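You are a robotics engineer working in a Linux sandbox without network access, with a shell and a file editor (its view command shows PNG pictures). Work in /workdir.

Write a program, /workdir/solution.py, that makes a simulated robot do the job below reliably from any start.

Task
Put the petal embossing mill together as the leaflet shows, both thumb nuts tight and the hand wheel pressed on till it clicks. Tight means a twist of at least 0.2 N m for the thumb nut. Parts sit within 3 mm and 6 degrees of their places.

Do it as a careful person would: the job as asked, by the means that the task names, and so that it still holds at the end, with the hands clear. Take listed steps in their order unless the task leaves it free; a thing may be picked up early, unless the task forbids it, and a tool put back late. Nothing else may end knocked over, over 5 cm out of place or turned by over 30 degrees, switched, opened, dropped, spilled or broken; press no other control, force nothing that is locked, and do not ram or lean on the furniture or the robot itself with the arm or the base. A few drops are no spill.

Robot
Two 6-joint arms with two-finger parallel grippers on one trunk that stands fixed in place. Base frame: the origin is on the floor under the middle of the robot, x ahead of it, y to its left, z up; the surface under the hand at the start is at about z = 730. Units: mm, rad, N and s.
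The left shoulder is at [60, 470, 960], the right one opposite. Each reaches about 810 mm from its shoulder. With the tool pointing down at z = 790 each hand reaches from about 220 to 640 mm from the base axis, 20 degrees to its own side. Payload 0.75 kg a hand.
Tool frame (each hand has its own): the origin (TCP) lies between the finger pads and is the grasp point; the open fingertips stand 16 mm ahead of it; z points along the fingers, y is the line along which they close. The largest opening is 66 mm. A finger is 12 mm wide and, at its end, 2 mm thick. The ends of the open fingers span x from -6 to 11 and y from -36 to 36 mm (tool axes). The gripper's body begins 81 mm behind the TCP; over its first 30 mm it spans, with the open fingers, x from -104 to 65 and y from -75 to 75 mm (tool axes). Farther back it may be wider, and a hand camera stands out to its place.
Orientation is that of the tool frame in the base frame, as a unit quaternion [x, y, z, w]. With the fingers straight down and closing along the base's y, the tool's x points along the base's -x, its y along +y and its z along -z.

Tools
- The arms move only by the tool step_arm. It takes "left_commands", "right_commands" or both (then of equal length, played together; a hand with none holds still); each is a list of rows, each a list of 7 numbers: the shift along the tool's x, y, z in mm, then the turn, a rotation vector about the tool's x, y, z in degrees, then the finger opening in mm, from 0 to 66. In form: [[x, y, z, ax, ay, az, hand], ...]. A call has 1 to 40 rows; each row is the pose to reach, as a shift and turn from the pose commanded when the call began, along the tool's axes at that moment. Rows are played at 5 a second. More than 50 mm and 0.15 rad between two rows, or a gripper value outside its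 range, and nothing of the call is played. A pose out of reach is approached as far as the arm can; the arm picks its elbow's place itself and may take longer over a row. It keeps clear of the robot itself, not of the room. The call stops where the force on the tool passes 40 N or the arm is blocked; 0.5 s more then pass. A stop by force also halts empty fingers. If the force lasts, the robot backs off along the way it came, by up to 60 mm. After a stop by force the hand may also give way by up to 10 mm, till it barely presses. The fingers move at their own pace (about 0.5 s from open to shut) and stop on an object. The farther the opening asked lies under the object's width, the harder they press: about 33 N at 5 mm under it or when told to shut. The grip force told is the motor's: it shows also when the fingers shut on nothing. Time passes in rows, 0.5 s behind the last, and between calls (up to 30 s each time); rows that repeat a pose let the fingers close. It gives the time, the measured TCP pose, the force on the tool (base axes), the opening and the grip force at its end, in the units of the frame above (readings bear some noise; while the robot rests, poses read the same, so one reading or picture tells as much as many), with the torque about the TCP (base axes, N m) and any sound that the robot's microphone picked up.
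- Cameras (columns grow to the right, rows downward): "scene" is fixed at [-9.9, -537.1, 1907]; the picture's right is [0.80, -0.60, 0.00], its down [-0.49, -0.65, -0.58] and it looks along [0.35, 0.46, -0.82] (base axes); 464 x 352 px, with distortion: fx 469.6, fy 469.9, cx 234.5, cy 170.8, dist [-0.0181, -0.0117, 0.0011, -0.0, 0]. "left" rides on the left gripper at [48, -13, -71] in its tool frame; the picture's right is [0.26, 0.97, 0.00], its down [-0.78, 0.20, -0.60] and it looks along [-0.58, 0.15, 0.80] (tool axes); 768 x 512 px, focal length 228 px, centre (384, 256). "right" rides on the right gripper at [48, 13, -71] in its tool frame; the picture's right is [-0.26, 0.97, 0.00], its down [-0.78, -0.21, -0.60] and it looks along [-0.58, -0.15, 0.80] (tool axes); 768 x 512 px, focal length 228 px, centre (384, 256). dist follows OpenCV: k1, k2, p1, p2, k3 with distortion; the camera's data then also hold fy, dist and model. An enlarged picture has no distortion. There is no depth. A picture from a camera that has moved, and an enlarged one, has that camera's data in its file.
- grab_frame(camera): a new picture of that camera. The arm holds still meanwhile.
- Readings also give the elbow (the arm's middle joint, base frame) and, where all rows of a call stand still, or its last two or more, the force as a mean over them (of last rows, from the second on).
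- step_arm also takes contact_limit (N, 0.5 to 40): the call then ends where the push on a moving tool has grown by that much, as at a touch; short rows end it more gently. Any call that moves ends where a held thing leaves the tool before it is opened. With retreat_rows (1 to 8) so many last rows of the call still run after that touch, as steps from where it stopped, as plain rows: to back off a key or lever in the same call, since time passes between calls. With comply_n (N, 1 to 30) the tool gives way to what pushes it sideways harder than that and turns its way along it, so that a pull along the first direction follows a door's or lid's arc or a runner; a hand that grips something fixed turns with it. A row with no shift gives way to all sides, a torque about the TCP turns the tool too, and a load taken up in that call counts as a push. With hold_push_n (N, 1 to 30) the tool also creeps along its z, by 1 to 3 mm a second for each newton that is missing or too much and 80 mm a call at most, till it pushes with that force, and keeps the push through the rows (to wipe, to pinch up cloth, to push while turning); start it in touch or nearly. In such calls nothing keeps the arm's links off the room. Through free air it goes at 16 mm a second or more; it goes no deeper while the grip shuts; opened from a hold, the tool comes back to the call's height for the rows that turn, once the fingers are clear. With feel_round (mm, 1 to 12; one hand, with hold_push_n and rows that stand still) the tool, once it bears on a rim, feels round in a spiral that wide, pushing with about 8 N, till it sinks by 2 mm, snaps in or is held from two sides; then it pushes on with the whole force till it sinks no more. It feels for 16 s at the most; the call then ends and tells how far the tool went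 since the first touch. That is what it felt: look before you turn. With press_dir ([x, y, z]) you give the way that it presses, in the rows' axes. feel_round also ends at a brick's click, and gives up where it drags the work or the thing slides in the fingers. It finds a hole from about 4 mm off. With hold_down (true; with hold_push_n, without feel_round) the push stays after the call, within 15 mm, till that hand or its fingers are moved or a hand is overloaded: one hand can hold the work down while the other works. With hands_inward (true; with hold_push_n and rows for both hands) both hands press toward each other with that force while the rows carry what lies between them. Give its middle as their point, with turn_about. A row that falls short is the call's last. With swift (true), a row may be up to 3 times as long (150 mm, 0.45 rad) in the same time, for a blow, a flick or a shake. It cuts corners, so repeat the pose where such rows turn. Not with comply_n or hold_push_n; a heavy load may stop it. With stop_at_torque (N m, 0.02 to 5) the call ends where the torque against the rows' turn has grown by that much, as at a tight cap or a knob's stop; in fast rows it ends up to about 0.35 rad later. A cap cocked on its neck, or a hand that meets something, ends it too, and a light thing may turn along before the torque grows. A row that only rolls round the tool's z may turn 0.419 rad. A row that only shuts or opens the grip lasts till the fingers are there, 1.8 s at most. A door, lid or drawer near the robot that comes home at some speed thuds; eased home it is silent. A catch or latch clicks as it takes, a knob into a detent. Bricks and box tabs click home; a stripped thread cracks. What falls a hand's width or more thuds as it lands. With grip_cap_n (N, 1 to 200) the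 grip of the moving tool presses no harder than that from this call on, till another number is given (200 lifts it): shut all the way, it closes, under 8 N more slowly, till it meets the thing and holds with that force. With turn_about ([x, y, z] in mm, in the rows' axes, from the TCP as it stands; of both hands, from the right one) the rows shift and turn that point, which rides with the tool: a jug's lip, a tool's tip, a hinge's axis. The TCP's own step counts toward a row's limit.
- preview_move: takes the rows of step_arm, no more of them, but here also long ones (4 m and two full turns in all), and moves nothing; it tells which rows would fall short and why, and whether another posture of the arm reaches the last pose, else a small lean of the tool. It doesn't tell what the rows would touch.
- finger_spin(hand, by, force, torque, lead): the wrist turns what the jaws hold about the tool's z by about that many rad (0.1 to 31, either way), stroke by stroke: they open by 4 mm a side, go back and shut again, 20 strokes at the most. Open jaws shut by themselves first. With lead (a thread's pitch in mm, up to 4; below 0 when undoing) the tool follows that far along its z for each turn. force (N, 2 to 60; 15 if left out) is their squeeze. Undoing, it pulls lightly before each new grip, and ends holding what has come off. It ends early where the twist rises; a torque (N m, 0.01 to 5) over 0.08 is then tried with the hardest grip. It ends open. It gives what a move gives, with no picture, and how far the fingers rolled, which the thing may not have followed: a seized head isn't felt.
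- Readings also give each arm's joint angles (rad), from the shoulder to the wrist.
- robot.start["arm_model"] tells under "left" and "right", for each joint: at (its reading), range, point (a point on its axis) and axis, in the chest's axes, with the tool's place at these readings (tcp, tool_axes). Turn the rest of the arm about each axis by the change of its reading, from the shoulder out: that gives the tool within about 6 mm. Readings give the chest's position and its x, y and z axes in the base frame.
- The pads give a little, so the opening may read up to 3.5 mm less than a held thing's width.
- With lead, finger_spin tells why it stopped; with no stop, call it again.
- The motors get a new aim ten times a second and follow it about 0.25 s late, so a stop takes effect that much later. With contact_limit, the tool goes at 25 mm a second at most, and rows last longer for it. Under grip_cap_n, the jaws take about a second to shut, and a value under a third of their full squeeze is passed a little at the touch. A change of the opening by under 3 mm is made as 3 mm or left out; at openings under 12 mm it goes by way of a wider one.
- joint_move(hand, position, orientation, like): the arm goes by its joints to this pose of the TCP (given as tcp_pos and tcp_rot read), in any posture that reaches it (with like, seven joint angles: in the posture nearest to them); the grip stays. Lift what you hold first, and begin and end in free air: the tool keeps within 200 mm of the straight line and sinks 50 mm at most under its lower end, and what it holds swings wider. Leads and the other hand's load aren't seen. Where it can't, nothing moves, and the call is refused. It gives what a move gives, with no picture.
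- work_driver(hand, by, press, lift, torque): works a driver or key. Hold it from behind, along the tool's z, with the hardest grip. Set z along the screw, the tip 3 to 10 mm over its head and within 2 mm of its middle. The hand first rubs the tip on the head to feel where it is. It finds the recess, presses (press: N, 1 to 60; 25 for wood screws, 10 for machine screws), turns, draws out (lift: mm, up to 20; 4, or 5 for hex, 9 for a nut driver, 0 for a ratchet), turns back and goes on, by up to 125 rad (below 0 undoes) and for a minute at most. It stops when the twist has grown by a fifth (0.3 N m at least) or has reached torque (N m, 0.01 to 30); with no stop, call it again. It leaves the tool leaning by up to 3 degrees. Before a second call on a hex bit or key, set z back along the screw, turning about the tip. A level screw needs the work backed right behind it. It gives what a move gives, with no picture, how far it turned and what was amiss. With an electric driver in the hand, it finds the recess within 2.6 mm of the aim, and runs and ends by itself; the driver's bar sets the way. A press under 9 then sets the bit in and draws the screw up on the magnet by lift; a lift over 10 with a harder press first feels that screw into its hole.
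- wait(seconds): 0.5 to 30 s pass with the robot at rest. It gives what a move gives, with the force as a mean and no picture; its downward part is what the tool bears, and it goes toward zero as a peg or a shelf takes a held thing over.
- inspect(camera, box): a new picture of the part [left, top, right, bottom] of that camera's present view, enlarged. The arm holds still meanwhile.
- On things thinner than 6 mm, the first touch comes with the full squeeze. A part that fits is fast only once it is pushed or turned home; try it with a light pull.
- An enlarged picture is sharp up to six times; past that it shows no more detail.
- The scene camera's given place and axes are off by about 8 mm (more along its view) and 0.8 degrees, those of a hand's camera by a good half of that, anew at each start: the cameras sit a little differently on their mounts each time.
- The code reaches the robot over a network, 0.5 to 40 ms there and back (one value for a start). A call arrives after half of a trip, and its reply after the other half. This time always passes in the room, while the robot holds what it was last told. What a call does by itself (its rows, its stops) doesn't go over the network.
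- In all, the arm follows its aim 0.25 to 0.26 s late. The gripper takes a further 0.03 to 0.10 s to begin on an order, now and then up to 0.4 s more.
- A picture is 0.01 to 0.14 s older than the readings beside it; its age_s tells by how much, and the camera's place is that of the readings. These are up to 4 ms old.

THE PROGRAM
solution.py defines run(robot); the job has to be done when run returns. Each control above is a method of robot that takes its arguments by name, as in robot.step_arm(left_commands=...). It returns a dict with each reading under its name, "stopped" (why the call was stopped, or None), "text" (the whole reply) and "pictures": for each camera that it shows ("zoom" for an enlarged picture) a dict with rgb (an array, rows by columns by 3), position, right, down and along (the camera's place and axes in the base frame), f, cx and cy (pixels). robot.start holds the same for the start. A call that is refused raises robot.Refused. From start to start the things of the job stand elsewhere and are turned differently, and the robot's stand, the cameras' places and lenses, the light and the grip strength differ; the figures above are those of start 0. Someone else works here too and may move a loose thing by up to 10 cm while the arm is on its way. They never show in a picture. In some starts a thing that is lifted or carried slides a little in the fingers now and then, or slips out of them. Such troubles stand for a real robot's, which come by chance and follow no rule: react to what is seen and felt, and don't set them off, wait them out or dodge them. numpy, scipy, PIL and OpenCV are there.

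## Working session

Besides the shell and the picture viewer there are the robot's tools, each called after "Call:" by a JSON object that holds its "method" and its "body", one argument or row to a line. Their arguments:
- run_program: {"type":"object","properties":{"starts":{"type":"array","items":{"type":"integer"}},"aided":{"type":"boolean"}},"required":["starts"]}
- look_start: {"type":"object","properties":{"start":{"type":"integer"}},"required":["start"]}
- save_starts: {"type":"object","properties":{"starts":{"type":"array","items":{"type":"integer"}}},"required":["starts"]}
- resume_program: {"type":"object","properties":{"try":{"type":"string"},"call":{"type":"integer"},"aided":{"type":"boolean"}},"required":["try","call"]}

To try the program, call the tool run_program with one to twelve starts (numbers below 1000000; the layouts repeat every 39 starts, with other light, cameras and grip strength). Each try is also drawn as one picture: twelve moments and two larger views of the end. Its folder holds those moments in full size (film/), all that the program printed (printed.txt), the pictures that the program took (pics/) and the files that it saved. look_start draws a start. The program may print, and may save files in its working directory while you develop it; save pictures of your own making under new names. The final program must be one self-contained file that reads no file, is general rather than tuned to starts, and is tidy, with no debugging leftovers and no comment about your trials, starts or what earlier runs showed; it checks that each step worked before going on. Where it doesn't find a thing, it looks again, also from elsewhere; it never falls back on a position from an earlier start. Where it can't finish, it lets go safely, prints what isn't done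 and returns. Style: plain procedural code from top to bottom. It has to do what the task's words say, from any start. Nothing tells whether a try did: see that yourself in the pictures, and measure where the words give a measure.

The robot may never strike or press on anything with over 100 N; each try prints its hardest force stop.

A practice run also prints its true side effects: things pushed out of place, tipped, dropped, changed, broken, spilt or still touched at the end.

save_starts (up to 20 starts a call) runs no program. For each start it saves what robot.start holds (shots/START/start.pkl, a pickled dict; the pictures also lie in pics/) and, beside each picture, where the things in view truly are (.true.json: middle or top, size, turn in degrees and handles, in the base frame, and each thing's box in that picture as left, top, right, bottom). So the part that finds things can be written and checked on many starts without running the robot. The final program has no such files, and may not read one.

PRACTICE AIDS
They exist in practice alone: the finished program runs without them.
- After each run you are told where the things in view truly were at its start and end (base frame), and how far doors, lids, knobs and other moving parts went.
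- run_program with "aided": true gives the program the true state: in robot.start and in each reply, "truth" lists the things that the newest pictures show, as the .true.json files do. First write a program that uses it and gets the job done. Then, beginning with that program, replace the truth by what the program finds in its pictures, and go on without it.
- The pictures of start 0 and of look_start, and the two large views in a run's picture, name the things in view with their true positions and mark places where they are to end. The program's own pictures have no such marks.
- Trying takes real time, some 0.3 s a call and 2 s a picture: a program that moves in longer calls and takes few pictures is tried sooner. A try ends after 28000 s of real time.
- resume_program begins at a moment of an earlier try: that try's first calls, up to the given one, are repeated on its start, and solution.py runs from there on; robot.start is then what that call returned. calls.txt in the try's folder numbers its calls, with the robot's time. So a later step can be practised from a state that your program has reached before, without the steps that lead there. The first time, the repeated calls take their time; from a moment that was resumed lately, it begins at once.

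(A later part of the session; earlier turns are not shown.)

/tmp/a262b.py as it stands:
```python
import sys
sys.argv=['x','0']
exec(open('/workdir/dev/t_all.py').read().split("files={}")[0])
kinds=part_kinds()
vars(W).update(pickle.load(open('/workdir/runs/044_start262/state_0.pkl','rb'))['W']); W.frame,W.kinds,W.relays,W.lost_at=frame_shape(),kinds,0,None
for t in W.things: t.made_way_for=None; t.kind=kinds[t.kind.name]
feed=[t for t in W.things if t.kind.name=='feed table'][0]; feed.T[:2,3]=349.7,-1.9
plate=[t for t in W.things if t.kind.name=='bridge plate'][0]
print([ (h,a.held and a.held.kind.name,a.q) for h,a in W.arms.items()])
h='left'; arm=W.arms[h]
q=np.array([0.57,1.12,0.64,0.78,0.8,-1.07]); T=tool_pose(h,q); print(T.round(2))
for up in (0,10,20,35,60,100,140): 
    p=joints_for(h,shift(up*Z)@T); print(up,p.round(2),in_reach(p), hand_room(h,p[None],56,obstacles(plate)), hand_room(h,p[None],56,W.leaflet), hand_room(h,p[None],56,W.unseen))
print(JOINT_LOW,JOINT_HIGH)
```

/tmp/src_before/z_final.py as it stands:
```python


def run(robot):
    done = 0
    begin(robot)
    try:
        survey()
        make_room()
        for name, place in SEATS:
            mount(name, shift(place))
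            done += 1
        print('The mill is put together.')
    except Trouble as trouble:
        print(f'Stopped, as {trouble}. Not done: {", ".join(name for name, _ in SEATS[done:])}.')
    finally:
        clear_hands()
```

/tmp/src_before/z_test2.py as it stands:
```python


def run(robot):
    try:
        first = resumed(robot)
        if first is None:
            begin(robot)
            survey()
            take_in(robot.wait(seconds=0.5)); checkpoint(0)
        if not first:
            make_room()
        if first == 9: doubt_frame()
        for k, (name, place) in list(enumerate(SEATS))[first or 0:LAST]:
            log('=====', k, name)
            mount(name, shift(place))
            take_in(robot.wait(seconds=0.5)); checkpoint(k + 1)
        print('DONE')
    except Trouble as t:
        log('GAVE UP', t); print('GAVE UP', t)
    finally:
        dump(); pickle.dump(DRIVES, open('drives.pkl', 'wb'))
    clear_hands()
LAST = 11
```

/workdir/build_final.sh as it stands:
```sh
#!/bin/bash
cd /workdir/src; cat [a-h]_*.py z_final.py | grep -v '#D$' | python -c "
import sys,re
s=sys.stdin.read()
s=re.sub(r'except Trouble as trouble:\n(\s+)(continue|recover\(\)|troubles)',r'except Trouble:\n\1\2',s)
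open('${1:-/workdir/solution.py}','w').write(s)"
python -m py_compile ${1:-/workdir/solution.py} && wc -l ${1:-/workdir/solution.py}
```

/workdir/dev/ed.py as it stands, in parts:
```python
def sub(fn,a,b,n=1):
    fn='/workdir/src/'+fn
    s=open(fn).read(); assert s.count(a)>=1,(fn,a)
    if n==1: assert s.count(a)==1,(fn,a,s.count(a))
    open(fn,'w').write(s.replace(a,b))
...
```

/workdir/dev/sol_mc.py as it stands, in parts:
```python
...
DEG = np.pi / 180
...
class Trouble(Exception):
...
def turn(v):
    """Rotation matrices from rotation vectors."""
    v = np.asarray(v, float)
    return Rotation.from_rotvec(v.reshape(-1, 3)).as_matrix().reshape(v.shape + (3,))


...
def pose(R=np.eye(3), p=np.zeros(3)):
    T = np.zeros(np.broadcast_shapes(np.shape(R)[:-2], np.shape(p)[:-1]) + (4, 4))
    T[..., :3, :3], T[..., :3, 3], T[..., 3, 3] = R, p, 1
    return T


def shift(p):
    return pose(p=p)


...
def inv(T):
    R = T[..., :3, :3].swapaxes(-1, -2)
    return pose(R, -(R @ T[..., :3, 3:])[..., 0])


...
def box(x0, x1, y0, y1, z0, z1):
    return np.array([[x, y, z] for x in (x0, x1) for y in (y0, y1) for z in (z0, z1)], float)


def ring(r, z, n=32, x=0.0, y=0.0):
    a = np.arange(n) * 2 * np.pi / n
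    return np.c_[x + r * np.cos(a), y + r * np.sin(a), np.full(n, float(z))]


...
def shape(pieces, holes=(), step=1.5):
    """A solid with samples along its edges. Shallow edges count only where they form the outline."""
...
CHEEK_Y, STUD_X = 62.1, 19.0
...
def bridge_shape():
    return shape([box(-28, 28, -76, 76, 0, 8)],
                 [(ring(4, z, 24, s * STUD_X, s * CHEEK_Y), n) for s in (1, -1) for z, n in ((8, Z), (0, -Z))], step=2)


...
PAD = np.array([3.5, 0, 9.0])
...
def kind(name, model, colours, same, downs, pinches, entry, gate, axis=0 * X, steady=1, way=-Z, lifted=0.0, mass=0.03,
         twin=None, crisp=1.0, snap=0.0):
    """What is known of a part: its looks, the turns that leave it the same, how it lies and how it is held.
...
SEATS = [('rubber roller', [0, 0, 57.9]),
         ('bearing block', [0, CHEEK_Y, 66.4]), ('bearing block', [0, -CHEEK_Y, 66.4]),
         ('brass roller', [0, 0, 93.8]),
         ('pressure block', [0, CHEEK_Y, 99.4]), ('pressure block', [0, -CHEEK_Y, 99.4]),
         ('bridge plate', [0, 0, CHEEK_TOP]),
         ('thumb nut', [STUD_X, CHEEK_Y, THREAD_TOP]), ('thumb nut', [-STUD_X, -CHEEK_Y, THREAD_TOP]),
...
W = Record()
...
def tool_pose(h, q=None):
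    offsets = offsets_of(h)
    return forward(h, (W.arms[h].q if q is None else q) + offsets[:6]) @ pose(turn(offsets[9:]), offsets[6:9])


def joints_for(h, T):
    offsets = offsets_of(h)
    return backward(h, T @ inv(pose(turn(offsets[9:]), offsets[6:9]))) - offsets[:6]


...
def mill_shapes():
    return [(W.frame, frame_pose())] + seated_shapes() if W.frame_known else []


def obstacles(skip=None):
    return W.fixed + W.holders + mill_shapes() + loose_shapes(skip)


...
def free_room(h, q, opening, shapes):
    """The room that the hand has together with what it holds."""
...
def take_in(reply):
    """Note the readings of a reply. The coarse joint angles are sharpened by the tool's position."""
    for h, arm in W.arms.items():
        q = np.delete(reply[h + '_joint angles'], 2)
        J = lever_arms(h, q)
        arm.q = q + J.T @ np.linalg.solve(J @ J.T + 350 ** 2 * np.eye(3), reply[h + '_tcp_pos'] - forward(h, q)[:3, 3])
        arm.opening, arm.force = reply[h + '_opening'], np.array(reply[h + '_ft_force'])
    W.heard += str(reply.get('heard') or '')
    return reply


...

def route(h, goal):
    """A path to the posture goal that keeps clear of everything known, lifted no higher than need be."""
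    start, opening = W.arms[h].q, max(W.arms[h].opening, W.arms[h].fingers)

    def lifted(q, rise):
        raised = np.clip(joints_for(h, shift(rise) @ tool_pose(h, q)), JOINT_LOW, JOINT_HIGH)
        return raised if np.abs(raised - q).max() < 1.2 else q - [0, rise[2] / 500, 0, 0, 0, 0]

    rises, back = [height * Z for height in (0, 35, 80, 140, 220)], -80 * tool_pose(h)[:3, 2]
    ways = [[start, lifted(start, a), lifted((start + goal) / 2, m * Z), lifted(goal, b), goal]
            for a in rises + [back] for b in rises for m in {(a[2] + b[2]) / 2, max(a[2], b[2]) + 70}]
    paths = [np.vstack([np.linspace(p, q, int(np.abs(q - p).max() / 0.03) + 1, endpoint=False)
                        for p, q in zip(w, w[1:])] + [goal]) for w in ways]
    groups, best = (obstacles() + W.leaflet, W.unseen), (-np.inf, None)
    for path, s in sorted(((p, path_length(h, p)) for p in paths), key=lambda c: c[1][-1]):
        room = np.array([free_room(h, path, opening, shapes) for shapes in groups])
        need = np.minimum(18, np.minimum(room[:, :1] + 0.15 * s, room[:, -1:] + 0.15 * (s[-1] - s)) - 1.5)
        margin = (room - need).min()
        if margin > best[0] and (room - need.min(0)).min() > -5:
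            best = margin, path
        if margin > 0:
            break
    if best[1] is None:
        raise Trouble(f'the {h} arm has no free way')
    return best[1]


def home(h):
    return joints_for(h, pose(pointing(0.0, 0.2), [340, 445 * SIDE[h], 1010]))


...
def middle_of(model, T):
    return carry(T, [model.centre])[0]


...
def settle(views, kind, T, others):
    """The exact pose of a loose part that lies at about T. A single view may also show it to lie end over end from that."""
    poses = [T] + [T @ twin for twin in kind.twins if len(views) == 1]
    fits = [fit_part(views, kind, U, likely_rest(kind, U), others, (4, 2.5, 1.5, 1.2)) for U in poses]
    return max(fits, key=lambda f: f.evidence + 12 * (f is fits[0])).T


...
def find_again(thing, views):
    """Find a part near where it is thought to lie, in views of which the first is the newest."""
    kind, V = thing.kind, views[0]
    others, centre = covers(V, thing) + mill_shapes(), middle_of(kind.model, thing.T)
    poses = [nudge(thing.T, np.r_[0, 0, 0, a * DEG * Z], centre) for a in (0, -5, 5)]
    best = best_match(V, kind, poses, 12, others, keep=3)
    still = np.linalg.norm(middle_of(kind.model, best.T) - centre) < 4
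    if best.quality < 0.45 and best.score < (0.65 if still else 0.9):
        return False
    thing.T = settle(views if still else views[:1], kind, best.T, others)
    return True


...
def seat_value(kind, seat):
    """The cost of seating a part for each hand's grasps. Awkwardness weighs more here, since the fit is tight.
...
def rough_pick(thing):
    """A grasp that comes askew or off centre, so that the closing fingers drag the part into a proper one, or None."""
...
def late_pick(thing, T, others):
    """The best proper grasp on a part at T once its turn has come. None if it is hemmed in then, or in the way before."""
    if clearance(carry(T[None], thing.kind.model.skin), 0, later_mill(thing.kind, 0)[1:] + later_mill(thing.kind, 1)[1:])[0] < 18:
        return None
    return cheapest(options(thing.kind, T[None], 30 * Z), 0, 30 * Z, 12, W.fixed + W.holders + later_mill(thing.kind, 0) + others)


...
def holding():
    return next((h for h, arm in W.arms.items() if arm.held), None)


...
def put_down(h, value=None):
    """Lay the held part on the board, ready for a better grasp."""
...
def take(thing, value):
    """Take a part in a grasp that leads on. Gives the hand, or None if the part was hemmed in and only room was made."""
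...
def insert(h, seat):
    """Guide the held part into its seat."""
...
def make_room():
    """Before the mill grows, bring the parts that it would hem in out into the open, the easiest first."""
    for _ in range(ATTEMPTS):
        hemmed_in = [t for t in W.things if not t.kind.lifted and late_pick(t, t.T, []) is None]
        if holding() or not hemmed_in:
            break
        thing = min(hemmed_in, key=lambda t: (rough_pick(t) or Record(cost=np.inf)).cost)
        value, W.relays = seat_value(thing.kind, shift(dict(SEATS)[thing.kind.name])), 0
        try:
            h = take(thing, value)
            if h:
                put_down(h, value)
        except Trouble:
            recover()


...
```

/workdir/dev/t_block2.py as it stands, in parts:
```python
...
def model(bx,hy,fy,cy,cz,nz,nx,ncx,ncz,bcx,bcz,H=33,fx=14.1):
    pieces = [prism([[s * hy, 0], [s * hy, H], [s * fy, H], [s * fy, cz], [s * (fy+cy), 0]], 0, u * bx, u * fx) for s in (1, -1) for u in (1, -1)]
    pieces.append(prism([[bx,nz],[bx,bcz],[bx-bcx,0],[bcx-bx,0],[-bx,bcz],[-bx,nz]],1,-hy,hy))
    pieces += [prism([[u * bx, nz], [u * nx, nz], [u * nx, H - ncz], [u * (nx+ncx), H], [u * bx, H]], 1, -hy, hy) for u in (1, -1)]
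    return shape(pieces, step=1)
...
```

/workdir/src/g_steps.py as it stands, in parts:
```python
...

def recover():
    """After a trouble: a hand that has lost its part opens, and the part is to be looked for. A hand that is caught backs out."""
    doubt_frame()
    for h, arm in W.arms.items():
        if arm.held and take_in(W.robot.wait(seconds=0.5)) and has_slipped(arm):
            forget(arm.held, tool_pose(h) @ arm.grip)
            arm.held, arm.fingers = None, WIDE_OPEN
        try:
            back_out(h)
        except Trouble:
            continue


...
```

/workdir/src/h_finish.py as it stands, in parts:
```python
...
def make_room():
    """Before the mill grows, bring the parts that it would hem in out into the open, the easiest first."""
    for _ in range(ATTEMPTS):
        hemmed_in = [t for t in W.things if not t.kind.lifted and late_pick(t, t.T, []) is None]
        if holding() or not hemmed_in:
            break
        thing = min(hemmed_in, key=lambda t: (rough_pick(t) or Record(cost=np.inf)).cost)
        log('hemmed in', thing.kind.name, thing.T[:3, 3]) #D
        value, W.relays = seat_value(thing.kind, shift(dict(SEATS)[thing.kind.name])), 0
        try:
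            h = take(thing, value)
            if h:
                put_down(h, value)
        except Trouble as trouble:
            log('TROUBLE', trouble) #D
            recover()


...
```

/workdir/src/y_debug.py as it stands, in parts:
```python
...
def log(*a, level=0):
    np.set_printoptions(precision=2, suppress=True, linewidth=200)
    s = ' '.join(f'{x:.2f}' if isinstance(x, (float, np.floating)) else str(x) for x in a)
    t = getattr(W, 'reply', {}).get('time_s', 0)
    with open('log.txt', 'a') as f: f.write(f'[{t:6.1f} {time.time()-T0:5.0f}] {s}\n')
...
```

```bash
cd /workdir; python3 - <<'EOF'
import sys; sys.path.insert(0,'/workdir/dev')
from ed import *
sub('d_motion.py', """    rises, back = [height * Z for height in (0, 35, 80, 140, 220)], -80 * tool_pose(h)[:3, 2]
    ways = [[start, lifted(start, a), lifted((start + goal) / 2, m * Z), lifted(goal, b), goal]
            for a in rises + [back] for b in rises for m in {(a[2] + b[2]) / 2, max(a[2], b[2]) + 70}]
    paths = [np.vstack([np.linspace(p, q, int(np.abs(q - p).max() / 0.03) + 1, endpoint=False)
                        for p, q in zip(w, w[1:])] + [goal]) for w in ways]
    groups, best = (obstacles() + W.leaflet, W.unseen), (-np.inf, None)
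    for path, s in sorted(((p, path_length(h, p)) for p in paths), key=lambda c: c[1][-1]):
""", """    def paths(departures, arrivals):
        ways = [[start, lifted(start, a), lifted((start + goal) / 2, m * Z), lifted(goal, b), goal]
                for a in departures for b in arrivals for m in {(a[2] + b[2]) / 2, max(a[2], b[2]) + 70}]
        fine = [np.vstack([np.linspace(p, q, int(np.abs(q - p).max() / 0.03) + 1, endpoint=False)
                           for p, q in zip(w, w[1:])] + [goal]) for w in ways]
        return sorted(((p, path_length(h, p)) for p in fine), key=lambda c: c[1][-1])

    rises, back = [height * Z for height in (0, 35, 80, 140, 220)], -80 * tool_pose(h)[:3, 2]
    groups, best = (obstacles() + W.leaflet, W.unseen), (-np.inf, None)
    for path, s in paths(rises + [back], rises) + paths(rises[1::2], [35 * Z + 160 * Y, 35 * Z - 160 * Y]):
""")
sub('d_motion.py', '''"""A path to the posture goal that keeps clear of everything known, lifted no higher than need be."""''', '''"""A path to the posture goal that keeps clear of everything known: lifted no higher than need be, or else from one side."""''')
sub('b_models.py', """    return shape([box(-28, 28, -76, 76, 0, 8)],
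                 [(ring(4, z, 24, s * STUD_X, s * CHEEK_Y), n) for s in (1, -1) for z, n in ((8, Z), (0, -Z))], step=2)
""", """    model = shape([box(-28, 28, -76, 76, 0, 8)],
                  [(ring(4, z, 24, s * STUD_X, s * CHEEK_Y), n) for s in (1, -1) for z, n in ((8, Z), (0, -Z))], step=2)
    model.skin = np.vstack([model.skin, np.outer(np.arange(-60, 61, 5), Y) + 4 * Z])
    return model
""")
sub('g_steps.py', """    for h, arm in W.arms.items():
        if arm.held and take_in""", """    for h, arm in W.arms.items():
        arm.trim = np.clip(arm.trim, -0.3 * DEG, 0.3 * DEG)
        if arm.held and take_in""")
sub('e_world.py', """    still = np.linalg.norm(middle_of(kind.model, best.T) - centre) < 4
    if best.quality < 0.45 and best.score < (0.65 if still else 0.9):
        return False
    thing.T = settle(views if still else views[:1], kind, best.T, others)
""", """    moved = np.linalg.norm(middle_of(kind.model, best.T) - centre)
    if best.quality < 0.45 and best.score < np.interp(moved, [4, 8, 12], [0.65, 0.72, 0.9]):
        return False
    thing.T = settle(views if moved < 4 else views[:1], kind, best.T, others)
""")
sub('h_finish.py', """        hemmed_in = [t for t in W.things if not t.kind.lifted and late_pick(t, t.T, []) is None]
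        if holding() or not hemmed_in:
            break
        thing = min(hemmed_in, key=lambda t: (rough_pick(t) or Record(cost=np.inf)).cost)
        log('hemmed in', thing.kind.name, thing.T[:3, 3]) #D
        value, W.relays = seat_value(thing.kind, shift(dict(SEATS)[thing.kind.name])), 0
        try:
            h = take(thing, value)
""", """        try:
            if holding():
                put_down(holding())
            hemmed_in = [t for t in W.things if not t.kind.lifted and late_pick(t, t.T, []) is None]
            if not hemmed_in:
                break
            thing = min(hemmed_in, key=lambda t: (rough_pick(t) or Record(cost=np.inf)).cost)
            log('hemmed in', thing.kind.name, thing.T[:3, 3]) #D
            value, W.relays = seat_value(thing.kind, shift(dict(SEATS)[thing.kind.name])), 0
            h = take(thing, value)
""")
EOF
cat >> /tmp/a262b.py <<'EOF'
arm.q=np.array([0.42,0.8,1.55,0.52,1.29,0.68]); Tp=tool_pose(h); yaw=np.round(np.arctan2(Tp[1,1],Tp[0,1])/(30*DEG))*30*DEG
P=pose(turn(yaw*Z),[350.96,198.05,739.06]); arm.grip=inv(Tp)@P; print(inv(arm.grip)@shift(PAD))
arm.held,arm.width,arm.opening,arm.fingers=plate,56,55.4,0; arm.q=joints_for(h,shift(30*Z)@Tp)
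goal=joints_for(h,shift(35*Z)@T); print('plate at goal',(tool_pose(h,goal)@arm.grip).round(2),free_room(h,goal[None],56,obstacles()),free_room(h,goal[None],56,W.leaflet),free_room(h,goal[None],56,W.unseen))
t0=time.time()
try:
    p=route(h,goal); print('ok',free_room(h,p,56,obstacles()+W.leaflet).round(0), tool_pose(h,p)[::6,:3,3])
except Trouble as e: print(e)
print(time.time()-t0)
EOF
python3 /tmp/a262b.py | tail -12; ./build_final.sh /workdir/dev/sol_mc.py; python3 /tmp/a262b.py | tail -28
```

```text
140 [ 0.6  1.1  0.2  0.6  1.1 -0.7] False [25.] [25.] [25.]
[-2.9 -1.7  0.5 -2.9  0.2 -2.9] [2.9 1.2 3.  2.9 2.1 2.9]
[[  0.    1.   -0.   -0.8]
 [  0.8  -0.    0.6 -32.6]
 [  0.6  -0.   -0.8  11.2]
 [  0.    0.    0.    1. ]]
plate at goal [[  0.9  -0.   -0.3 612.8]
 [  0.3   0.    0.9 -14.4]
 [  0.   -1.    0.  852.5]
 [  0.    0.    0.    1. ]] [20.7] [25.] [-2.6]
the left arm has no free way
2.0132009983062744
2170 /workdir/dev/sol_mc.py
[('left', None, array([ 0.1, -0.4,  2.1, -0. ,  1.2,  0.1])), ('right', None, array([ 0.9,  0.7,  1.2, -0.6,  1. , -2.3]))]
[[ -0.2   0.9   0.2 607.2]
 [  0.6   0.3  -0.8   0.4]
 [ -0.8   0.   -0.6 858.6]
 [  0.    0.    0.    1. ]]
0 [ 0.6  1.1  0.6  0.8  0.8 -1.1] True [6.1] [25.] [25.]
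10 [ 0.6  1.1  0.6  0.8  0.8 -1.1] True [12.5] [25.] [25.]
20 [ 0.6  1.1  0.6  0.8  0.8 -1. ] True [18.9] [25.] [25.]
35 [ 0.6  1.1  0.6  0.7  0.9 -1. ] True [25.] [25.] [25.]
60 [ 0.6  1.1  0.6  0.7  0.9 -0.9] True [25.] [25.] [25.]
100 [ 0.6  1.1  0.4  0.6  1.  -0.8] False [25.] [25.] [25.]
140 [ 0.6  1.1  0.2  0.6  1.1 -0.7] False [25.] [25.] [25.]
[-2.9 -1.7  0.5 -2.9  0.2 -2.9] [2.9 1.2 3.  2.9 2.1 2.9]
[[  0.    1.   -0.   -0.8]
 [  0.8  -0.    0.6 -32.6]
 [  0.6  -0.   -0.8  11.2]
 [  0.    0.    0.    1. ]]
plate at goal [[  0.9  -0.   -0.3 612.8]
 [  0.3   0.    0.9 -14.4]
 [  0.   -1.    0.  852.5]
 [  0.    0.    0.    1. ]] [20.7] [25.] [-2.6]
the left arm has no free way
2.0751185417175293
```

```bash
cd /workdir; cat >> /tmp/a262b.py <<'EOF'
import inspect,re
src=open('/workdir/dev/sol_mc.py').read(); s=src[src.index('def route('):src.index('def home(')]
s=s.replace("        if margin > best[0]","        OUT.append(((room - need.min(0)).min(), margin, np.unravel_index(np.argmin(room - need.min(0)), room.shape), len(s), s[-1], path, room))\n        if margin > best[0]")
OUT=[]; exec(s)
try: route(h,goal)
except Trouble: pass
for o in sorted(OUT,key=lambda o:-o[0])[:4]+sorted(OUT[-8:],key=lambda o:-o[0])[:3]:
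    print(round(o[0],1),round(o[1],1),o[2],o[3],round(o[4])); k=o[2][1]; print('   at',(tool_pose(h,o[5][k])@arm.grip)[:3,3], o[6][:,k], 'start',o[6][:,0], 'mill',free_room(h,o[5][k][None],56,mill_shapes()),'leaf',free_room(h,o[5][k][None],56,W.leaflet))
EOF
python3 /tmp/a262b.py | tail -14
```

```text
-7.6 -7.6 (np.int64(0), np.int64(85)) 116 945
   at [593.2 124.8 905.4] [10.4 25. ] start [ 23.2 -10. ] mill [10.4] leaf [25.]
-12.4 -23.6 (np.int64(0), np.int64(74)) 86 668
   at [567.    9.9 909. ] [-5.6 25. ] start [ 23.2 -10. ] mill [-5.6] leaf [25.]
-12.4 -23.6 (np.int64(0), np.int64(54)) 66 676
   at [567.    9.9 909. ] [-5.6 25. ] start [ 23.2 -10. ] mill [-5.6] leaf [25.]
-12.4 -23.6 (np.int64(0), np.int64(76)) 88 688
   at [567.    9.9 909. ] [-5.6 25. ] start [ 23.2 -10. ] mill [-5.6] leaf [25.]
-7.6 -7.6 (np.int64(0), np.int64(85)) 116 945
   at [593.2 124.8 905.4] [10.4 25. ] start [ 23.2 -10. ] mill [10.4] leaf [25.]
-17.4 -17.4 (np.int64(0), np.int64(66)) 110 921
   at [554.4 111.3 873.9] [ 0.6 16.3] start [ 23.2 -10. ] mill [0.6] leaf [25.]
-20.1 -20.1 (np.int64(0), np.int64(23)) 99 815
   at [470.9 112.2 858.5] [-2.1 25. ] start [ 23.2 -10. ] mill [-2.1] leaf [25.]
```

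```bash
cd /workdir; python3 - <<'EOF'
import sys; sys.path.insert(0,'/workdir/dev')
from ed import *
sub('d_motion.py', "if margin > best[0] and (room - need.min(0)).min() > -5:", "if margin > best[0] and (room - np.minimum(need.min(0), 12)).min() > -5:")
EOF
./build_final.sh /workdir/dev/sol_mc.py; python3 /tmp/a262b.py | sed -n '22,44p' | cut -c1-160; awk 'length>130' dev/sol_mc.py; python3 -m pyflakes dev/sol_mc.py 2>&1 | head
```

```text
2170 /workdir/dev/sol_mc.py
ok [23. 25. 25. 25. 25. 25. 25. 25. 25. 25. 25. 25. 25. 25. 25. 25. 25. 25. 25. 25. 25. 25. 25. 25. 25. 25. 25. 25. 25. 25. 25. 25. 25. 25. 25. 25. 25. 25. 25. 
 25. 25. 25. 25. 25. 25. 25. 25. 25. 25. 25. 25. 25. 23. 21. 20. 18. 18. 17. 17. 16. 15. 13. 12. 12. 11. 12. 13. 12. 12. 13. 12. 12. 12. 12. 12. 10. 11. 15. 19.
 25. 25. 25. 25. 25. 25. 25. 25. 23. 20. 20. 23. 25. 25. 25. 24. 22. 21.] [[ 386.8  217.8  785.3]
 [ 391.2  214.7  869.4]
 [ 399.6  209.2  929.8]
 [ 435.2  183.5  945.5]
 [ 466.2  158.7  963.9]
 [ 492.1  135.   984.7]
 [ 512.8  112.9 1007.4]
 [ 525.5  102.3 1015. ]
 [ 534.7  102.8 1006.2]
 [ 544.1  104.5  997.5]
 [ 553.8  107.8  988.5]
 [ 563.6  112.8  979.3]
 [ 573.5  119.5  969.6]
 [ 583.2  128.   959.3]
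 [ 592.7  138.5  948.4]
 [ 601.7  150.9  936.8]
 [ 610.9  145.5  925.4]
 [ 617.4   99.9  915.5]
 [ 616.9   53.6  905.3]
 [ 609.2    7.9  895.2]]
2.171414375305176
python3.13: No module named pyflakes
```

```bash
cd /workdir; python3 - <<'EOF'
import sys; sys.path.insert(0,'/workdir/dev')
from ed import *
sub('g_steps.py', '''def recover():
    """After a trouble: a hand that has lost its part opens, and the part is to be looked for. A hand that is caught backs out."""
''', '''def recover(trouble):
    """After a trouble: a hand that has lost its part opens, and the part is to be looked for. A hand that is caught backs out."""
    print(f'Trying again, as {trouble}.')
''')
s=open('/workdir/src/h_finish.py').read()
s=s.replace("""            except Trouble:
                recover()""","""            except Trouble as trouble:
                recover(trouble)""").replace("recover()","recover(trouble)")
open('/workdir/src/h_finish.py','w').write(s)
EOF
grep -n "recover(" src/[a-h]_*.py src/z_final.py src/z_test2.py; ./build_final.sh; python3 -c "import ast;ast.parse(open('solution.py').read())"; awk 'length>130' solution.py; sed -n '1,420p' solution.py
```

```text
src/g_steps.py:408:def recover(trouble):
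src/h_finish.py:92:            recover(trouble)
src/h_finish.py:109:            recover(trouble)
src/h_finish.py:125:                recover(trouble)
2171 /workdir/solution.py
"""Assembles the petal embossing mill with two arms, guided by the hand cameras.

Every part has an edge model that is fitted to the pictures. The frame serves as the
calibration target for the arms, a grasp search finds a way from where a part lies to
its seat, and the last millimetres are steered by seeing part and frame in one picture.
Mill coordinates: origin on the board under the rollers, x away from the feed socket,
y along the rollers away from the hand wheel. Units: mm, rad, N.
"""
from types import SimpleNamespace as Record

import cv2
import numpy as np
from scipy.spatial import ConvexHull
from scipy.spatial.transform import Rotation

DEG = np.pi / 180
X, Y, Z = np.eye(3)


class Trouble(Exception):
    """A step did not go as planned."""


# ---------------------------------------------------------------- poses

def unit(v):
    return np.asarray(v, float) / np.linalg.norm(v, axis=-1, keepdims=True)


def turn(v):
    """Rotation matrices from rotation vectors."""
    v = np.asarray(v, float)
    return Rotation.from_rotvec(v.reshape(-1, 3)).as_matrix().reshape(v.shape + (3,))


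def rotvec(R):
    return Rotation.from_matrix(R[..., :3, :3].reshape(-1, 3, 3)).as_rotvec().reshape(R.shape[:-2] + (3,))


def pose(R=np.eye(3), p=np.zeros(3)):
    T = np.zeros(np.broadcast_shapes(np.shape(R)[:-2], np.shape(p)[:-1]) + (4, 4))
    T[..., :3, :3], T[..., :3, 3], T[..., 3, 3] = R, p, 1
    return T


def shift(p):
    return pose(p=p)


def spin(v):
    return pose(turn(v))


def inv(T):
    R = T[..., :3, :3].swapaxes(-1, -2)
    return pose(R, -(R @ T[..., :3, 3:])[..., 0])


def carry(T, points):
    return np.asarray(points, float) @ T[..., :3, :3].swapaxes(-1, -2) + T[..., None, :3, 3]


def nudge(T, d, centre):
    """T turned by d[3:] about a centre and shifted by d[:3]."""
    R = turn(d[3:])
    return pose(R, centre - R @ centre + d[:3]) @ T


def gap(A, B):
    """The shift and turn that lead from pose A to pose B, in the axes they are given in."""
    return np.r_[B[:3, 3] - A[:3, 3], rotvec(B[:3, :3] @ A[:3, :3].T)]


def between(A, B, s):
    d, s = gap(A, B), np.asarray(s, float)[..., None]
    return pose(turn(s * d[3:]) @ A[:3, :3], A[:3, 3] + s * d[:3])


def arc(T, centre, angle):
    """Poses that take T round an upright axis through centre, at most six degrees apart."""
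    return shift(centre) @ spin(np.outer(np.linspace(0, angle, int(abs(angle) / (6 * DEG)) + 2), Z)) @ shift(-centre) @ T


def align(a, b):
    """The shortest turn from direction a to direction b."""
    c = np.cross(a, b)
    return turn(c / (np.linalg.norm(c) + 1e-12) * np.arctan2(np.linalg.norm(c), a @ b))


def pointing(yaw, tilt=0.0, roll=0.0):
    """Tool axes with the fingers down, leaning by tilt toward the compass direction yaw."""
    return turn(np.multiply.outer(yaw, Z)) @ turn(np.multiply.outer(np.pi - tilt, Y)) @ turn(np.multiply.outer(roll, Z))


# ---------------------------------------------------------------- arm kinematics

SIDE = {'left': 1, 'right': -1}
UPPER, FORE, HAND, KINK = 305.9, 300.0, 199.7, 0.1974
LIMIT_LOW = np.array([-3.03, -1.79, 0.3, -3.03, 0.04, -3.04])
LIMIT_HIGH = np.array([3.03, 1.215, 3.08, 3.03, 2.18, 3.04])
JOINT_LOW = LIMIT_LOW + [0.1, 0.1, 0.22, 0.1, 0.15, 0.1]
JOINT_HIGH = LIMIT_HIGH - [0.1, 0.03, 0.1, 0.1, 0.08, 0.1]
CAMERA_MOUNT = {'left': pose(turn(np.array([-31.16, -23.98, 72.4]) * DEG), [48.0, -12.6, -70.8]),
                'right': pose(turn(np.array([-25.69, -33.39, 100.79]) * DEG), [48.0, 12.9, -70.6])}


def shoulder(h):
    return np.array([60.0, 470.0 * SIDE[h], 960.0])


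def links(h, q):
    """Joint axes, elbow, wrist and tool pose for joint angles q."""
    s, q = SIDE[h], np.moveaxis(np.asarray(q, float), -1, 0)[..., None]
    waist = turn(-s * q[0] * Z)
    upper = waist @ turn((q[1] + KINK) * Y)
    fore = upper @ turn((q[2] - KINK) * Y) @ turn(-s * q[3] * Z)
    tool = fore @ turn(q[4] * Y) @ turn(-s * q[5] * Z)
    elbow = shoulder(h) + UPPER * upper[..., 2]
    wrist = elbow + FORE * fore[..., 2]
    axes = np.stack([-s * waist[..., 2], waist[..., 1], waist[..., 1], -s * fore[..., 2], fore[..., 1], -s * tool[..., 2]], -2)
    return axes, elbow, wrist, pose(tool, wrist + HAND * tool[..., 2])


def forward(h, q):
    return links(h, q)[3]


def lever_arms(h, q):
    """How the tool's position changes with each joint."""
    axes, elbow, wrist, T = links(h, q)
    return np.cross(axes, T[:3, 3] - np.array([shoulder(h), shoulder(h), elbow, elbow, wrist, wrist])).T


def backward(h, T):
    """Joint angles for tool poses; out of reach, the elbow comes out straight."""
    s = SIDE[h]
    w = T[..., :3, 3] - HAND * T[..., :3, 2] - shoulder(h)
    bend = np.arccos(np.clip(((w * w).sum(-1) - UPPER ** 2 - FORE ** 2) / (2 * UPPER * FORE), -1, 1))
    azimuth = np.arctan2(w[..., 1], w[..., 0])
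    lean = np.arctan2(np.hypot(w[..., 0], w[..., 1]), w[..., 2]) - np.arctan2(FORE * np.sin(bend), UPPER + FORE * np.cos(bend))
    M = turn(np.multiply.outer(-lean - bend, Y)) @ turn(np.multiply.outer(-azimuth, Z)) @ T[..., :3, :3]
    return np.stack([-s * azimuth, lean - KINK, bend + KINK, -s * np.arctan2(M[..., 1, 2], M[..., 0, 2]),
                     np.arccos(np.clip(M[..., 2, 2], -1, 1)), -s * np.arctan2(M[..., 2, 1], -M[..., 2, 0])], -1)


def weight_torques(h, q, load=0.0):
    """Torques (N m) that the arm's weight and a load (kg) put on the joints."""
    axes, elbow, wrist, T = links(h, q)
    base = shoulder(h) + 0 * elbow
    pivots = np.stack([base, base, elbow, elbow, wrist, wrist], -2)
    masses = [(0.8, (base + elbow) / 2, 2), (0.9, (elbow + wrist) / 2, 3),
              (1.0, wrist + 80 * T[..., :3, 2], 6), (load, T[..., :3, 3], 6)]
    return sum(-0.00981 * m * np.cross(axes, at[..., None, :] - pivots)[..., 2] * (np.arange(6) < n) for m, at, n in masses)


# ---------------------------------------------------------------- shapes, built from convex pieces

def box(x0, x1, y0, y1, z0, z1):
    return np.array([[x, y, z] for x in (x0, x1) for y in (y0, y1) for z in (z0, z1)], float)


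def ring(r, z, n=32, x=0.0, y=0.0):
    a = np.arange(n) * 2 * np.pi / n
    return np.c_[x + r * np.cos(a), y + r * np.sin(a), np.full(n, float(z))]


def lathe(profile, n=32, x=0.0, y=0.0):
    return np.vstack([ring(r, z, n, x, y) for r, z in profile])


def prism(outline, axis, a, b):
    return np.vstack([np.insert(np.array(outline, float), axis, v, axis=1) for v in (a, b)])


def along_y(points):
    return points[:, [0, 2, 1]]


def distance(model, points):
    """How far points lie outside a shape; below zero inside it."""
    return np.maximum.reduceat(points @ model.planes[:, :3].T + model.planes[:, 3], model.first, axis=1).min(1)


def solid(pieces):
    planes = [np.unique(ConvexHull(P).equations.round(5), axis=0) for P in pieces]
    corners = np.vstack(pieces)
    low, high = corners.min(0), corners.max(0)
    return Record(pieces=pieces, planes=np.vstack(planes), first=np.cumsum([0] + [len(p) for p in planes[:-1]]),
                  corners=corners, low=low, high=high, centre=(low + high) / 2,
                  radius=np.linalg.norm(corners - (low + high) / 2, axis=1).max())


def shape(pieces, holes=(), step=1.5):
    """A solid with samples along its edges. Shallow edges count only where they form the outline."""
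    model, rows = solid(pieces), []
    for P in pieces:
        hull = ConvexHull(P)
        for i, neighbours in enumerate(hull.neighbors):
            for corner, j in enumerate(neighbours):
                n1, n2 = hull.equations[i, :3], hull.equations[j, :3]
                a, b = P[np.delete(hull.simplices[i], corner)]
                length = np.linalg.norm(b - a)
                if j > i and n1 @ n2 < 0.9999 and length > 0.3:
                    n = max(1, round(length / step))
                    rest = np.r_[(b - a) / length, n1, n2, n1 @ n2 > np.cos(20 * DEG), length / n]
                    rows.append(np.c_[a + np.outer((np.arange(n) + 0.5) / n, b - a), np.tile(rest, (n, 1))])
    E = np.vstack(rows)
    u, v = E[:, 6:9], np.cross(E[:, 3:6], E[:, 6:9])
    inside = sum(distance(model, E[:, :3] + 0.12 * (np.cos(a) * u + np.sin(a) * v)) < 0
                 for a in (np.arange(24) + 0.5) * np.pi / 12)
    E = E[(inside < 23) & ((inside != 12) | (E[:, 12] > 0))]
    for rim, normal in holes:
        chord = rim - np.roll(rim, 1, 0)
        rest = np.tile(np.r_[normal, normal, 0], (len(rim), 1))
        E = np.vstack([E, np.c_[rim - chord / 2, unit(chord), rest, np.linalg.norm(chord, axis=1)]])
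    model.at, model.tangent, model.n1, model.n2 = E[:, :3], E[:, 3:6], E[:, 6:9], E[:, 9:12]
    model.shallow, model.length = E[:, 12] > 0, E[:, 13]
    model.skin = model.at[np.unique(np.round(model.at / 6), axis=0, return_index=True)[1]]
    return model


CHEEK_Y, STUD_X = 62.1, 19.0
BASE_TOP, CHEEK_TOP, BRIDGE_TOP, THREAD_TOP, STUD_TOP = 15.7, 116.1, 124.1, 130.0, 135.0


def frame_shape():
    arc = np.arange(0, 91, 15) * DEG
    corner = np.array([[np.cos(u) * np.cos(v), np.sin(u) * np.cos(v), np.sin(v)] for u in arc[::6] for v in arc])
    pieces = [np.vstack([[-14, 0, 7.85] + s * ([61.4, 73.4, 5.25] + 2.6 * corner) for s in box(-1, 1, -1, 1, -1, 1)])]
    for s in (1, -1):
        y0, y1 = s * (CHEEK_Y - 6), s * (CHEEK_Y + 6)
        pieces.append(box(-28, 28, y0, y1, BASE_TOP, 52.9))
        for u in (1, -1):
            pieces.append(box(u * 5.4, u * 28, y0, y1, 52.9, 64.4))
            pieces.append(np.vstack([box(u * 10.05, u * 28, y0, y1, 64.4, 113),
                                     box(u * 12, u * 28, y0 + s * 1.45, y1 - s * 1.45, CHEEK_TOP, CHEEK_TOP)]))
        pieces.append(lathe([(2.9, CHEEK_TOP), (2.9, STUD_TOP - 0.8), (2.1, STUD_TOP)], 24, s * STUD_X, s * CHEEK_Y))
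        wall = np.array([[0, BASE_TOP], [0, 59.9], [-0.2, 59.9], [-4.06, 57.7], [-4.06, BASE_TOP]])
        pieces.append(prism((wall + [8.35, 0]) * [s, 1] - [56.2, 0], 1, -14.45, 14.45))
        pieces.append(prism((wall + [14.45, 0]) * [s, 1], 0, -64.55, -47.85))
    return shape(pieces, step=2)


def block_shape(height, notch=None):
    pieces = [prism([[s * 9.55, 0], [s * 9.55, height], [s * 6.4, height], [s * 6.4, 1.4], [s * 7.6, 0]], 0, u * 9.55, u * 14.1)
              for s in (1, -1) for u in (1, -1)]
    body = [[u * x, z] for u in (1, -1) for x, z in ((8.3, 0), (9.55, 1.4), (9.55, notch or height))]
    pieces.append(prism(body, 1, -9.55, 9.55))
    if notch:
        pieces += [prism([[u * 9.55, notch], [u * 5.38, notch], [u * 5.38, height - 1.6], [u * 6.8, height], [u * 9.55, height]],
                         1, -9.55, 9.55) for u in (1, -1)]
    return shape(pieces, step=1)


def roller_shape(radius, bevel, collar, long_end=None):
    pieces = [lathe([(radius - bevel, -35), (radius, -35 + bevel), (radius, 35 - bevel), (radius - bevel, 35)], 36)]
    for s, end in ((1, 73), (-1, long_end or 73)):
        pieces.append(lathe([(8, s * 35), (8, s * (collar - 0.5)), (7.5, s * collar)], 24))
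        pieces.append(lathe([(5, s * collar), (5, s * (end - 1)), (4, s * end)], 24))
    if long_end:
        pieces.append(lathe([(7, -74), (7, -77)], 24))
    return shape([along_y(P) for P in pieces], step=2)


def nut_shape():
    return shape([lathe([(12.8, 5), (13.27, 5.45), (13.27, 14.55), (12.8, 15)]), lathe([(7, 0), (7, 5)])],
                 [(ring(3.33, 15, 24), Z), (ring(3.33, 0, 24), -Z)], step=1)


def wheel_shape():
    return shape([along_y(lathe([(24.6, -31.3), (27.6, -28.8), (27.6, -17.9), (25.6, -15.9)], 48)),
                  along_y(lathe([(11, -15.9), (11, -0.8), (10.2, 0)]))], [(along_y(ring(6.8, 0, 24)), Y)])


def feed_shape():
    return shape([box(-25, 25, -29, 29, 30.7, 34.9), box(-4.15, 4.15, -10, 10, 0, 30.7)]
                 + [box(-25, 25, s * 26.75, s * 29, 34.9, 44) for s in (1, -1)])


def bridge_shape():
    model = shape([box(-28, 28, -76, 76, 0, 8)],
                  [(ring(4, z, 24, s * STUD_X, s * CHEEK_Y), n) for s in (1, -1) for z, n in ((8, Z), (0, -Z))], step=2)
    model.skin = np.vstack([model.skin, np.outer(np.arange(-60, 61, 5), Y) + 4 * Z])
    return model


# ---------------------------------------------------------------- the gripper, in tool axes

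PAD = np.array([3.5, 0, 9.0])
FINGER = [np.array([[-0.7, 0, 14.1], [9.3, 0, 14.4], [-0.7, 1.6, 14.1], [9.3, 1.6, 14.4],
                    [-20, 5.4, -40], [19.9, 5.4, -40], [-20, 25.8, -40], [19.9, 25.8, -40]]),
          box(-21, 31, 5.4, 27, -81, -40)]
BODY = [box(-22, 32, -75, 75, -112, -81), box(36, 67, -30, 30, -92, -62), box(-108, -58, -24, 24, -135, -94),
        box(-60, 36, -30, 30, -200, -108)]


def finger_shape(opening, pieces=1):
    return shape([(P + [0, opening / 2 - 0.1, 0]) * [1, s, 1] for s in (1, -1) for P in FINGER[:pieces]], step=1.2)


def gripper(opening, body_pieces):
    return solid([(P + [0, opening / 2, 0]) * [1, s, 1] for s in (1, -1) for P in FINGER] + BODY[:body_pieces])


def surface(corners, step):
    """Points spread over a piece whose eight corners are given as two rectangles."""
    counts = [int(np.ceil(np.abs(corners[k::2 * k] - corners[::2 * k]).max() / step)) + 1 for k in (4, 2, 1)]
    grid = np.stack(np.meshgrid(*[np.linspace(0, 1, n) for n in counts]), -1).reshape(-1, 3)
    grid = grid[((grid == 0) | (grid == 1)).any(1)]
    weights = np.prod([np.where(box(0, 1, 0, 1, 0, 1)[:, k], grid[:, k:k + 1], 1 - grid[:, k:k + 1]) for k in range(3)], 0)
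    return weights @ corners


def finger_slice(z0, z1):
    ends = [FINGER[0][:4] + (FINGER[0][4:] - FINGER[0][:4]) * (14.2 - z) / 54.2 for z in (z0, z1)]
    return np.vstack(ends)


FINGER_SKIN = np.vstack([surface(finger_slice(15.5, -8), 4), surface(finger_slice(-13, -40), 9), surface(FINGER[1], 14)])
BODY_SKIN = np.vstack([surface(P, 21) for P in BODY])


def hand_skin(opening):
    """Points on the hand, and the room that each of them should have to spare."""
    finger = FINGER_SKIN + [0, opening / 2, 0]
    points = np.vstack([finger, finger * [1, -1, 1], BODY_SKIN])
    return points, np.interp(points[:, 2], [-85, -40, 0], [7, 2.5, 0])


# ---------------------------------------------------------------- the parts

def turns_about(axis, n):
    return spin(np.outer(np.arange(n) * 2 * np.pi / n, axis))


def grasps(model, pinches):
    """Tool poses in the part's axes for pinches (point, closing axis, width, cost), from all sides.

    A pinch of endless cost serves only to fetch a part that is hemmed in.
    """
    poses, widths, costs = [], [], []
    for point, axis, width, cost in pinches:
        for way in (axis, -axis):
            across = np.roll(axis, 1)
            G = pose(np.c_[np.cross(way, across), way, across], point) @ turns_about(Y, 48) @ shift(-PAD)
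            points, spare = hand_skin(width + 5)
            room = (distance(model, carry(G, points).reshape(-1, 3)).reshape(len(G), -1) - spare).min(1)
            G = G[room > 1]
            poses.append(G)
            widths += [width] * len(G)
            costs += [cost] * len(G)
    return np.concatenate(poses), np.array(widths), np.array(costs, float)


def resting(model, downs):
    """Poses in which the part lies on the plane z = 0, one for each face nearest to the given directions."""
    faces = ConvexHull(model.corners).equations
    chosen = [faces[np.argmax(faces[:, :3] @ unit(d))] for d in downs]
    poses = [pose(align(f[:3] + 1e-7 * X, -Z), [0, 0, -f[3]]) for f in chosen]
    return np.array([shift(-carry(T, [model.centre])[0] * [1, 1, 0]) @ T for T in poses])


def kind(name, model, colours, same, downs, pinches, entry, gate, axis=0 * X, steady=1, way=-Z, lifted=0.0, mass=0.03,
         twin=None, crisp=1.0, snap=0.0):
    """What is known of a part: its looks, the turns that leave it the same, how it lies and how it is held.

    It goes into its seat along way: entry mm before the seat it is still clear of the mill, and from gate mm
    on it must be in line. A round part has an axis. So many of its rests are steady enough to lay it down in.
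    On its holder it lies lifted mm high. Turned end over end about the point twin, it looks almost the same.
    crisp tells how well its edges show. Its last snap mm go only under a firm push.
    """
    G, widths, costs = grasps(model, pinches)
    return Record(name=name, model=model, colours=colours, same=same, rests=resting(model, downs), grasps=G, widths=widths,
                  costs=costs, entry=entry, gate=gate, axis=axis, steady=steady, way=way, lifted=lifted, mass=mass, crisp=crisp,
                  snap=snap, twins=[] if twin is None else [nudge(np.eye(4), np.r_[0, 0, 0, np.pi * X], np.array(twin))])


def part_kinds():
    half = turns_about(Z, 2)
    round_y = turns_about(Y, 24)
    roller_pinches = [([0, y, 0], X, 33.2, abs(y) / 12) for y in (0, -12, 12)]
    sides = [-Z, Y, X, Z]
    kinds = [
        kind('rubber roller', roller_shape(16.7, 1, 55, 92), ('dark', 'pale'), round_y, [-Z], roller_pinches, 66, 17, Y,
             lifted=7, mass=0.15, twin=[0, 0, 0]),
        kind('bearing block', block_shape(33, 22.4), ('pale',), half, sides,
             [([0, 0, 16], Y, 19.1, 0), ([0, 0, 17], X, 28.2, 0.6)]
             + [pinch for s in (1, -1) for pinch in (([0, 7.5 * s, 23], X, 28.2, 0.8), ([0, 7 * s, 16.5], Z, 33, 1.5))],
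             50, 53, steady=3, twin=[0, 0, 16.5]),
        kind('brass roller', roller_shape(16.4, 0.3, 51.7), ('gold', 'pale'), np.concatenate([round_y, half[1] @ round_y]),
             [-Z], roller_pinches, 30, 15, Y, lifted=7, mass=0.3),
        kind('pressure block', block_shape(16), ('red',), half, sides,
             [([0, 0, 11.5], Y, 19.1, 0), ([0, 0, 8], Y, 19.1, 0.8), ([0, 0, 8], Z, 16, 1)]
             + [([0, y, 9], X, 28.2, 1.2) for y in (-7.5, 7.5)], 17, 20, steady=3, twin=[0, 0, 8]),
        kind('bridge plate', bridge_shape(), ('pale',), half, [-Z],
             [([0, y, z], X, 56, (y / 18) ** 2 + cost) for y in (0, -15, 15, -32, 32)
              for z, cost in ((4.5, 0), (7.5, 2), (9.3, 5))], 19, 23, lifted=10, mass=0.15),
        kind('thumb nut', nut_shape(), ('gold',), turns_about(Z, 24), [-Z, Z, X], [([0, 0, 10.5], Y, 26.4, 0)], 6, 9, Z,
             steady=3, mass=0.05, twin=[0, 0, 10], crisp=0.8),
        kind('hand wheel', wheel_shape(), ('dark',), round_y, [-Y, -Z, Y - 0.9 * Z],
             [([0, -23.6, 0], X, 54.4, 0)], 17, 20, Y, way=Y, lifted=7, mass=0.08, crisp=0.78, snap=3.5),
        kind('feed table', feed_shape(), ('pale',), half, [-Z, X - 0.7 * Z, Y - 0.7 * Z, Z],
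             [([x, 0, 37.5], Y, 58, abs(x) / 20) for x in (0, -10)] + [([0, 0, 34.5], X, 50, 0.8)]
             + [([16, y, 44.6], Y, 2.3, np.inf) for y in (-27.9, 27.9)], 20, 24, mass=0.08)]
    return {k.name: k for k in kinds}


SEATS = [('rubber roller', [0, 0, 57.9]),
         ('bearing block', [0, CHEEK_Y, 66.4]), ('bearing block', [0, -CHEEK_Y, 66.4]),
         ('brass roller', [0, 0, 93.8]),
         ('pressure block', [0, CHEEK_Y, 99.4]), ('pressure block', [0, -CHEEK_Y, 99.4]),
         ('bridge plate', [0, 0, CHEEK_TOP]),
         ('thumb nut', [STUD_X, CHEEK_Y, THREAD_TOP]), ('thumb nut', [-STUD_X, -CHEEK_Y, THREAD_TOP]),
         ('hand wheel', [0, -76, 58.8]),
         ('feed table', [-56.2, 0, 40.0])]


# ---------------------------------------------------------------- fitting shapes to pictures

def view(picture, camera):
```

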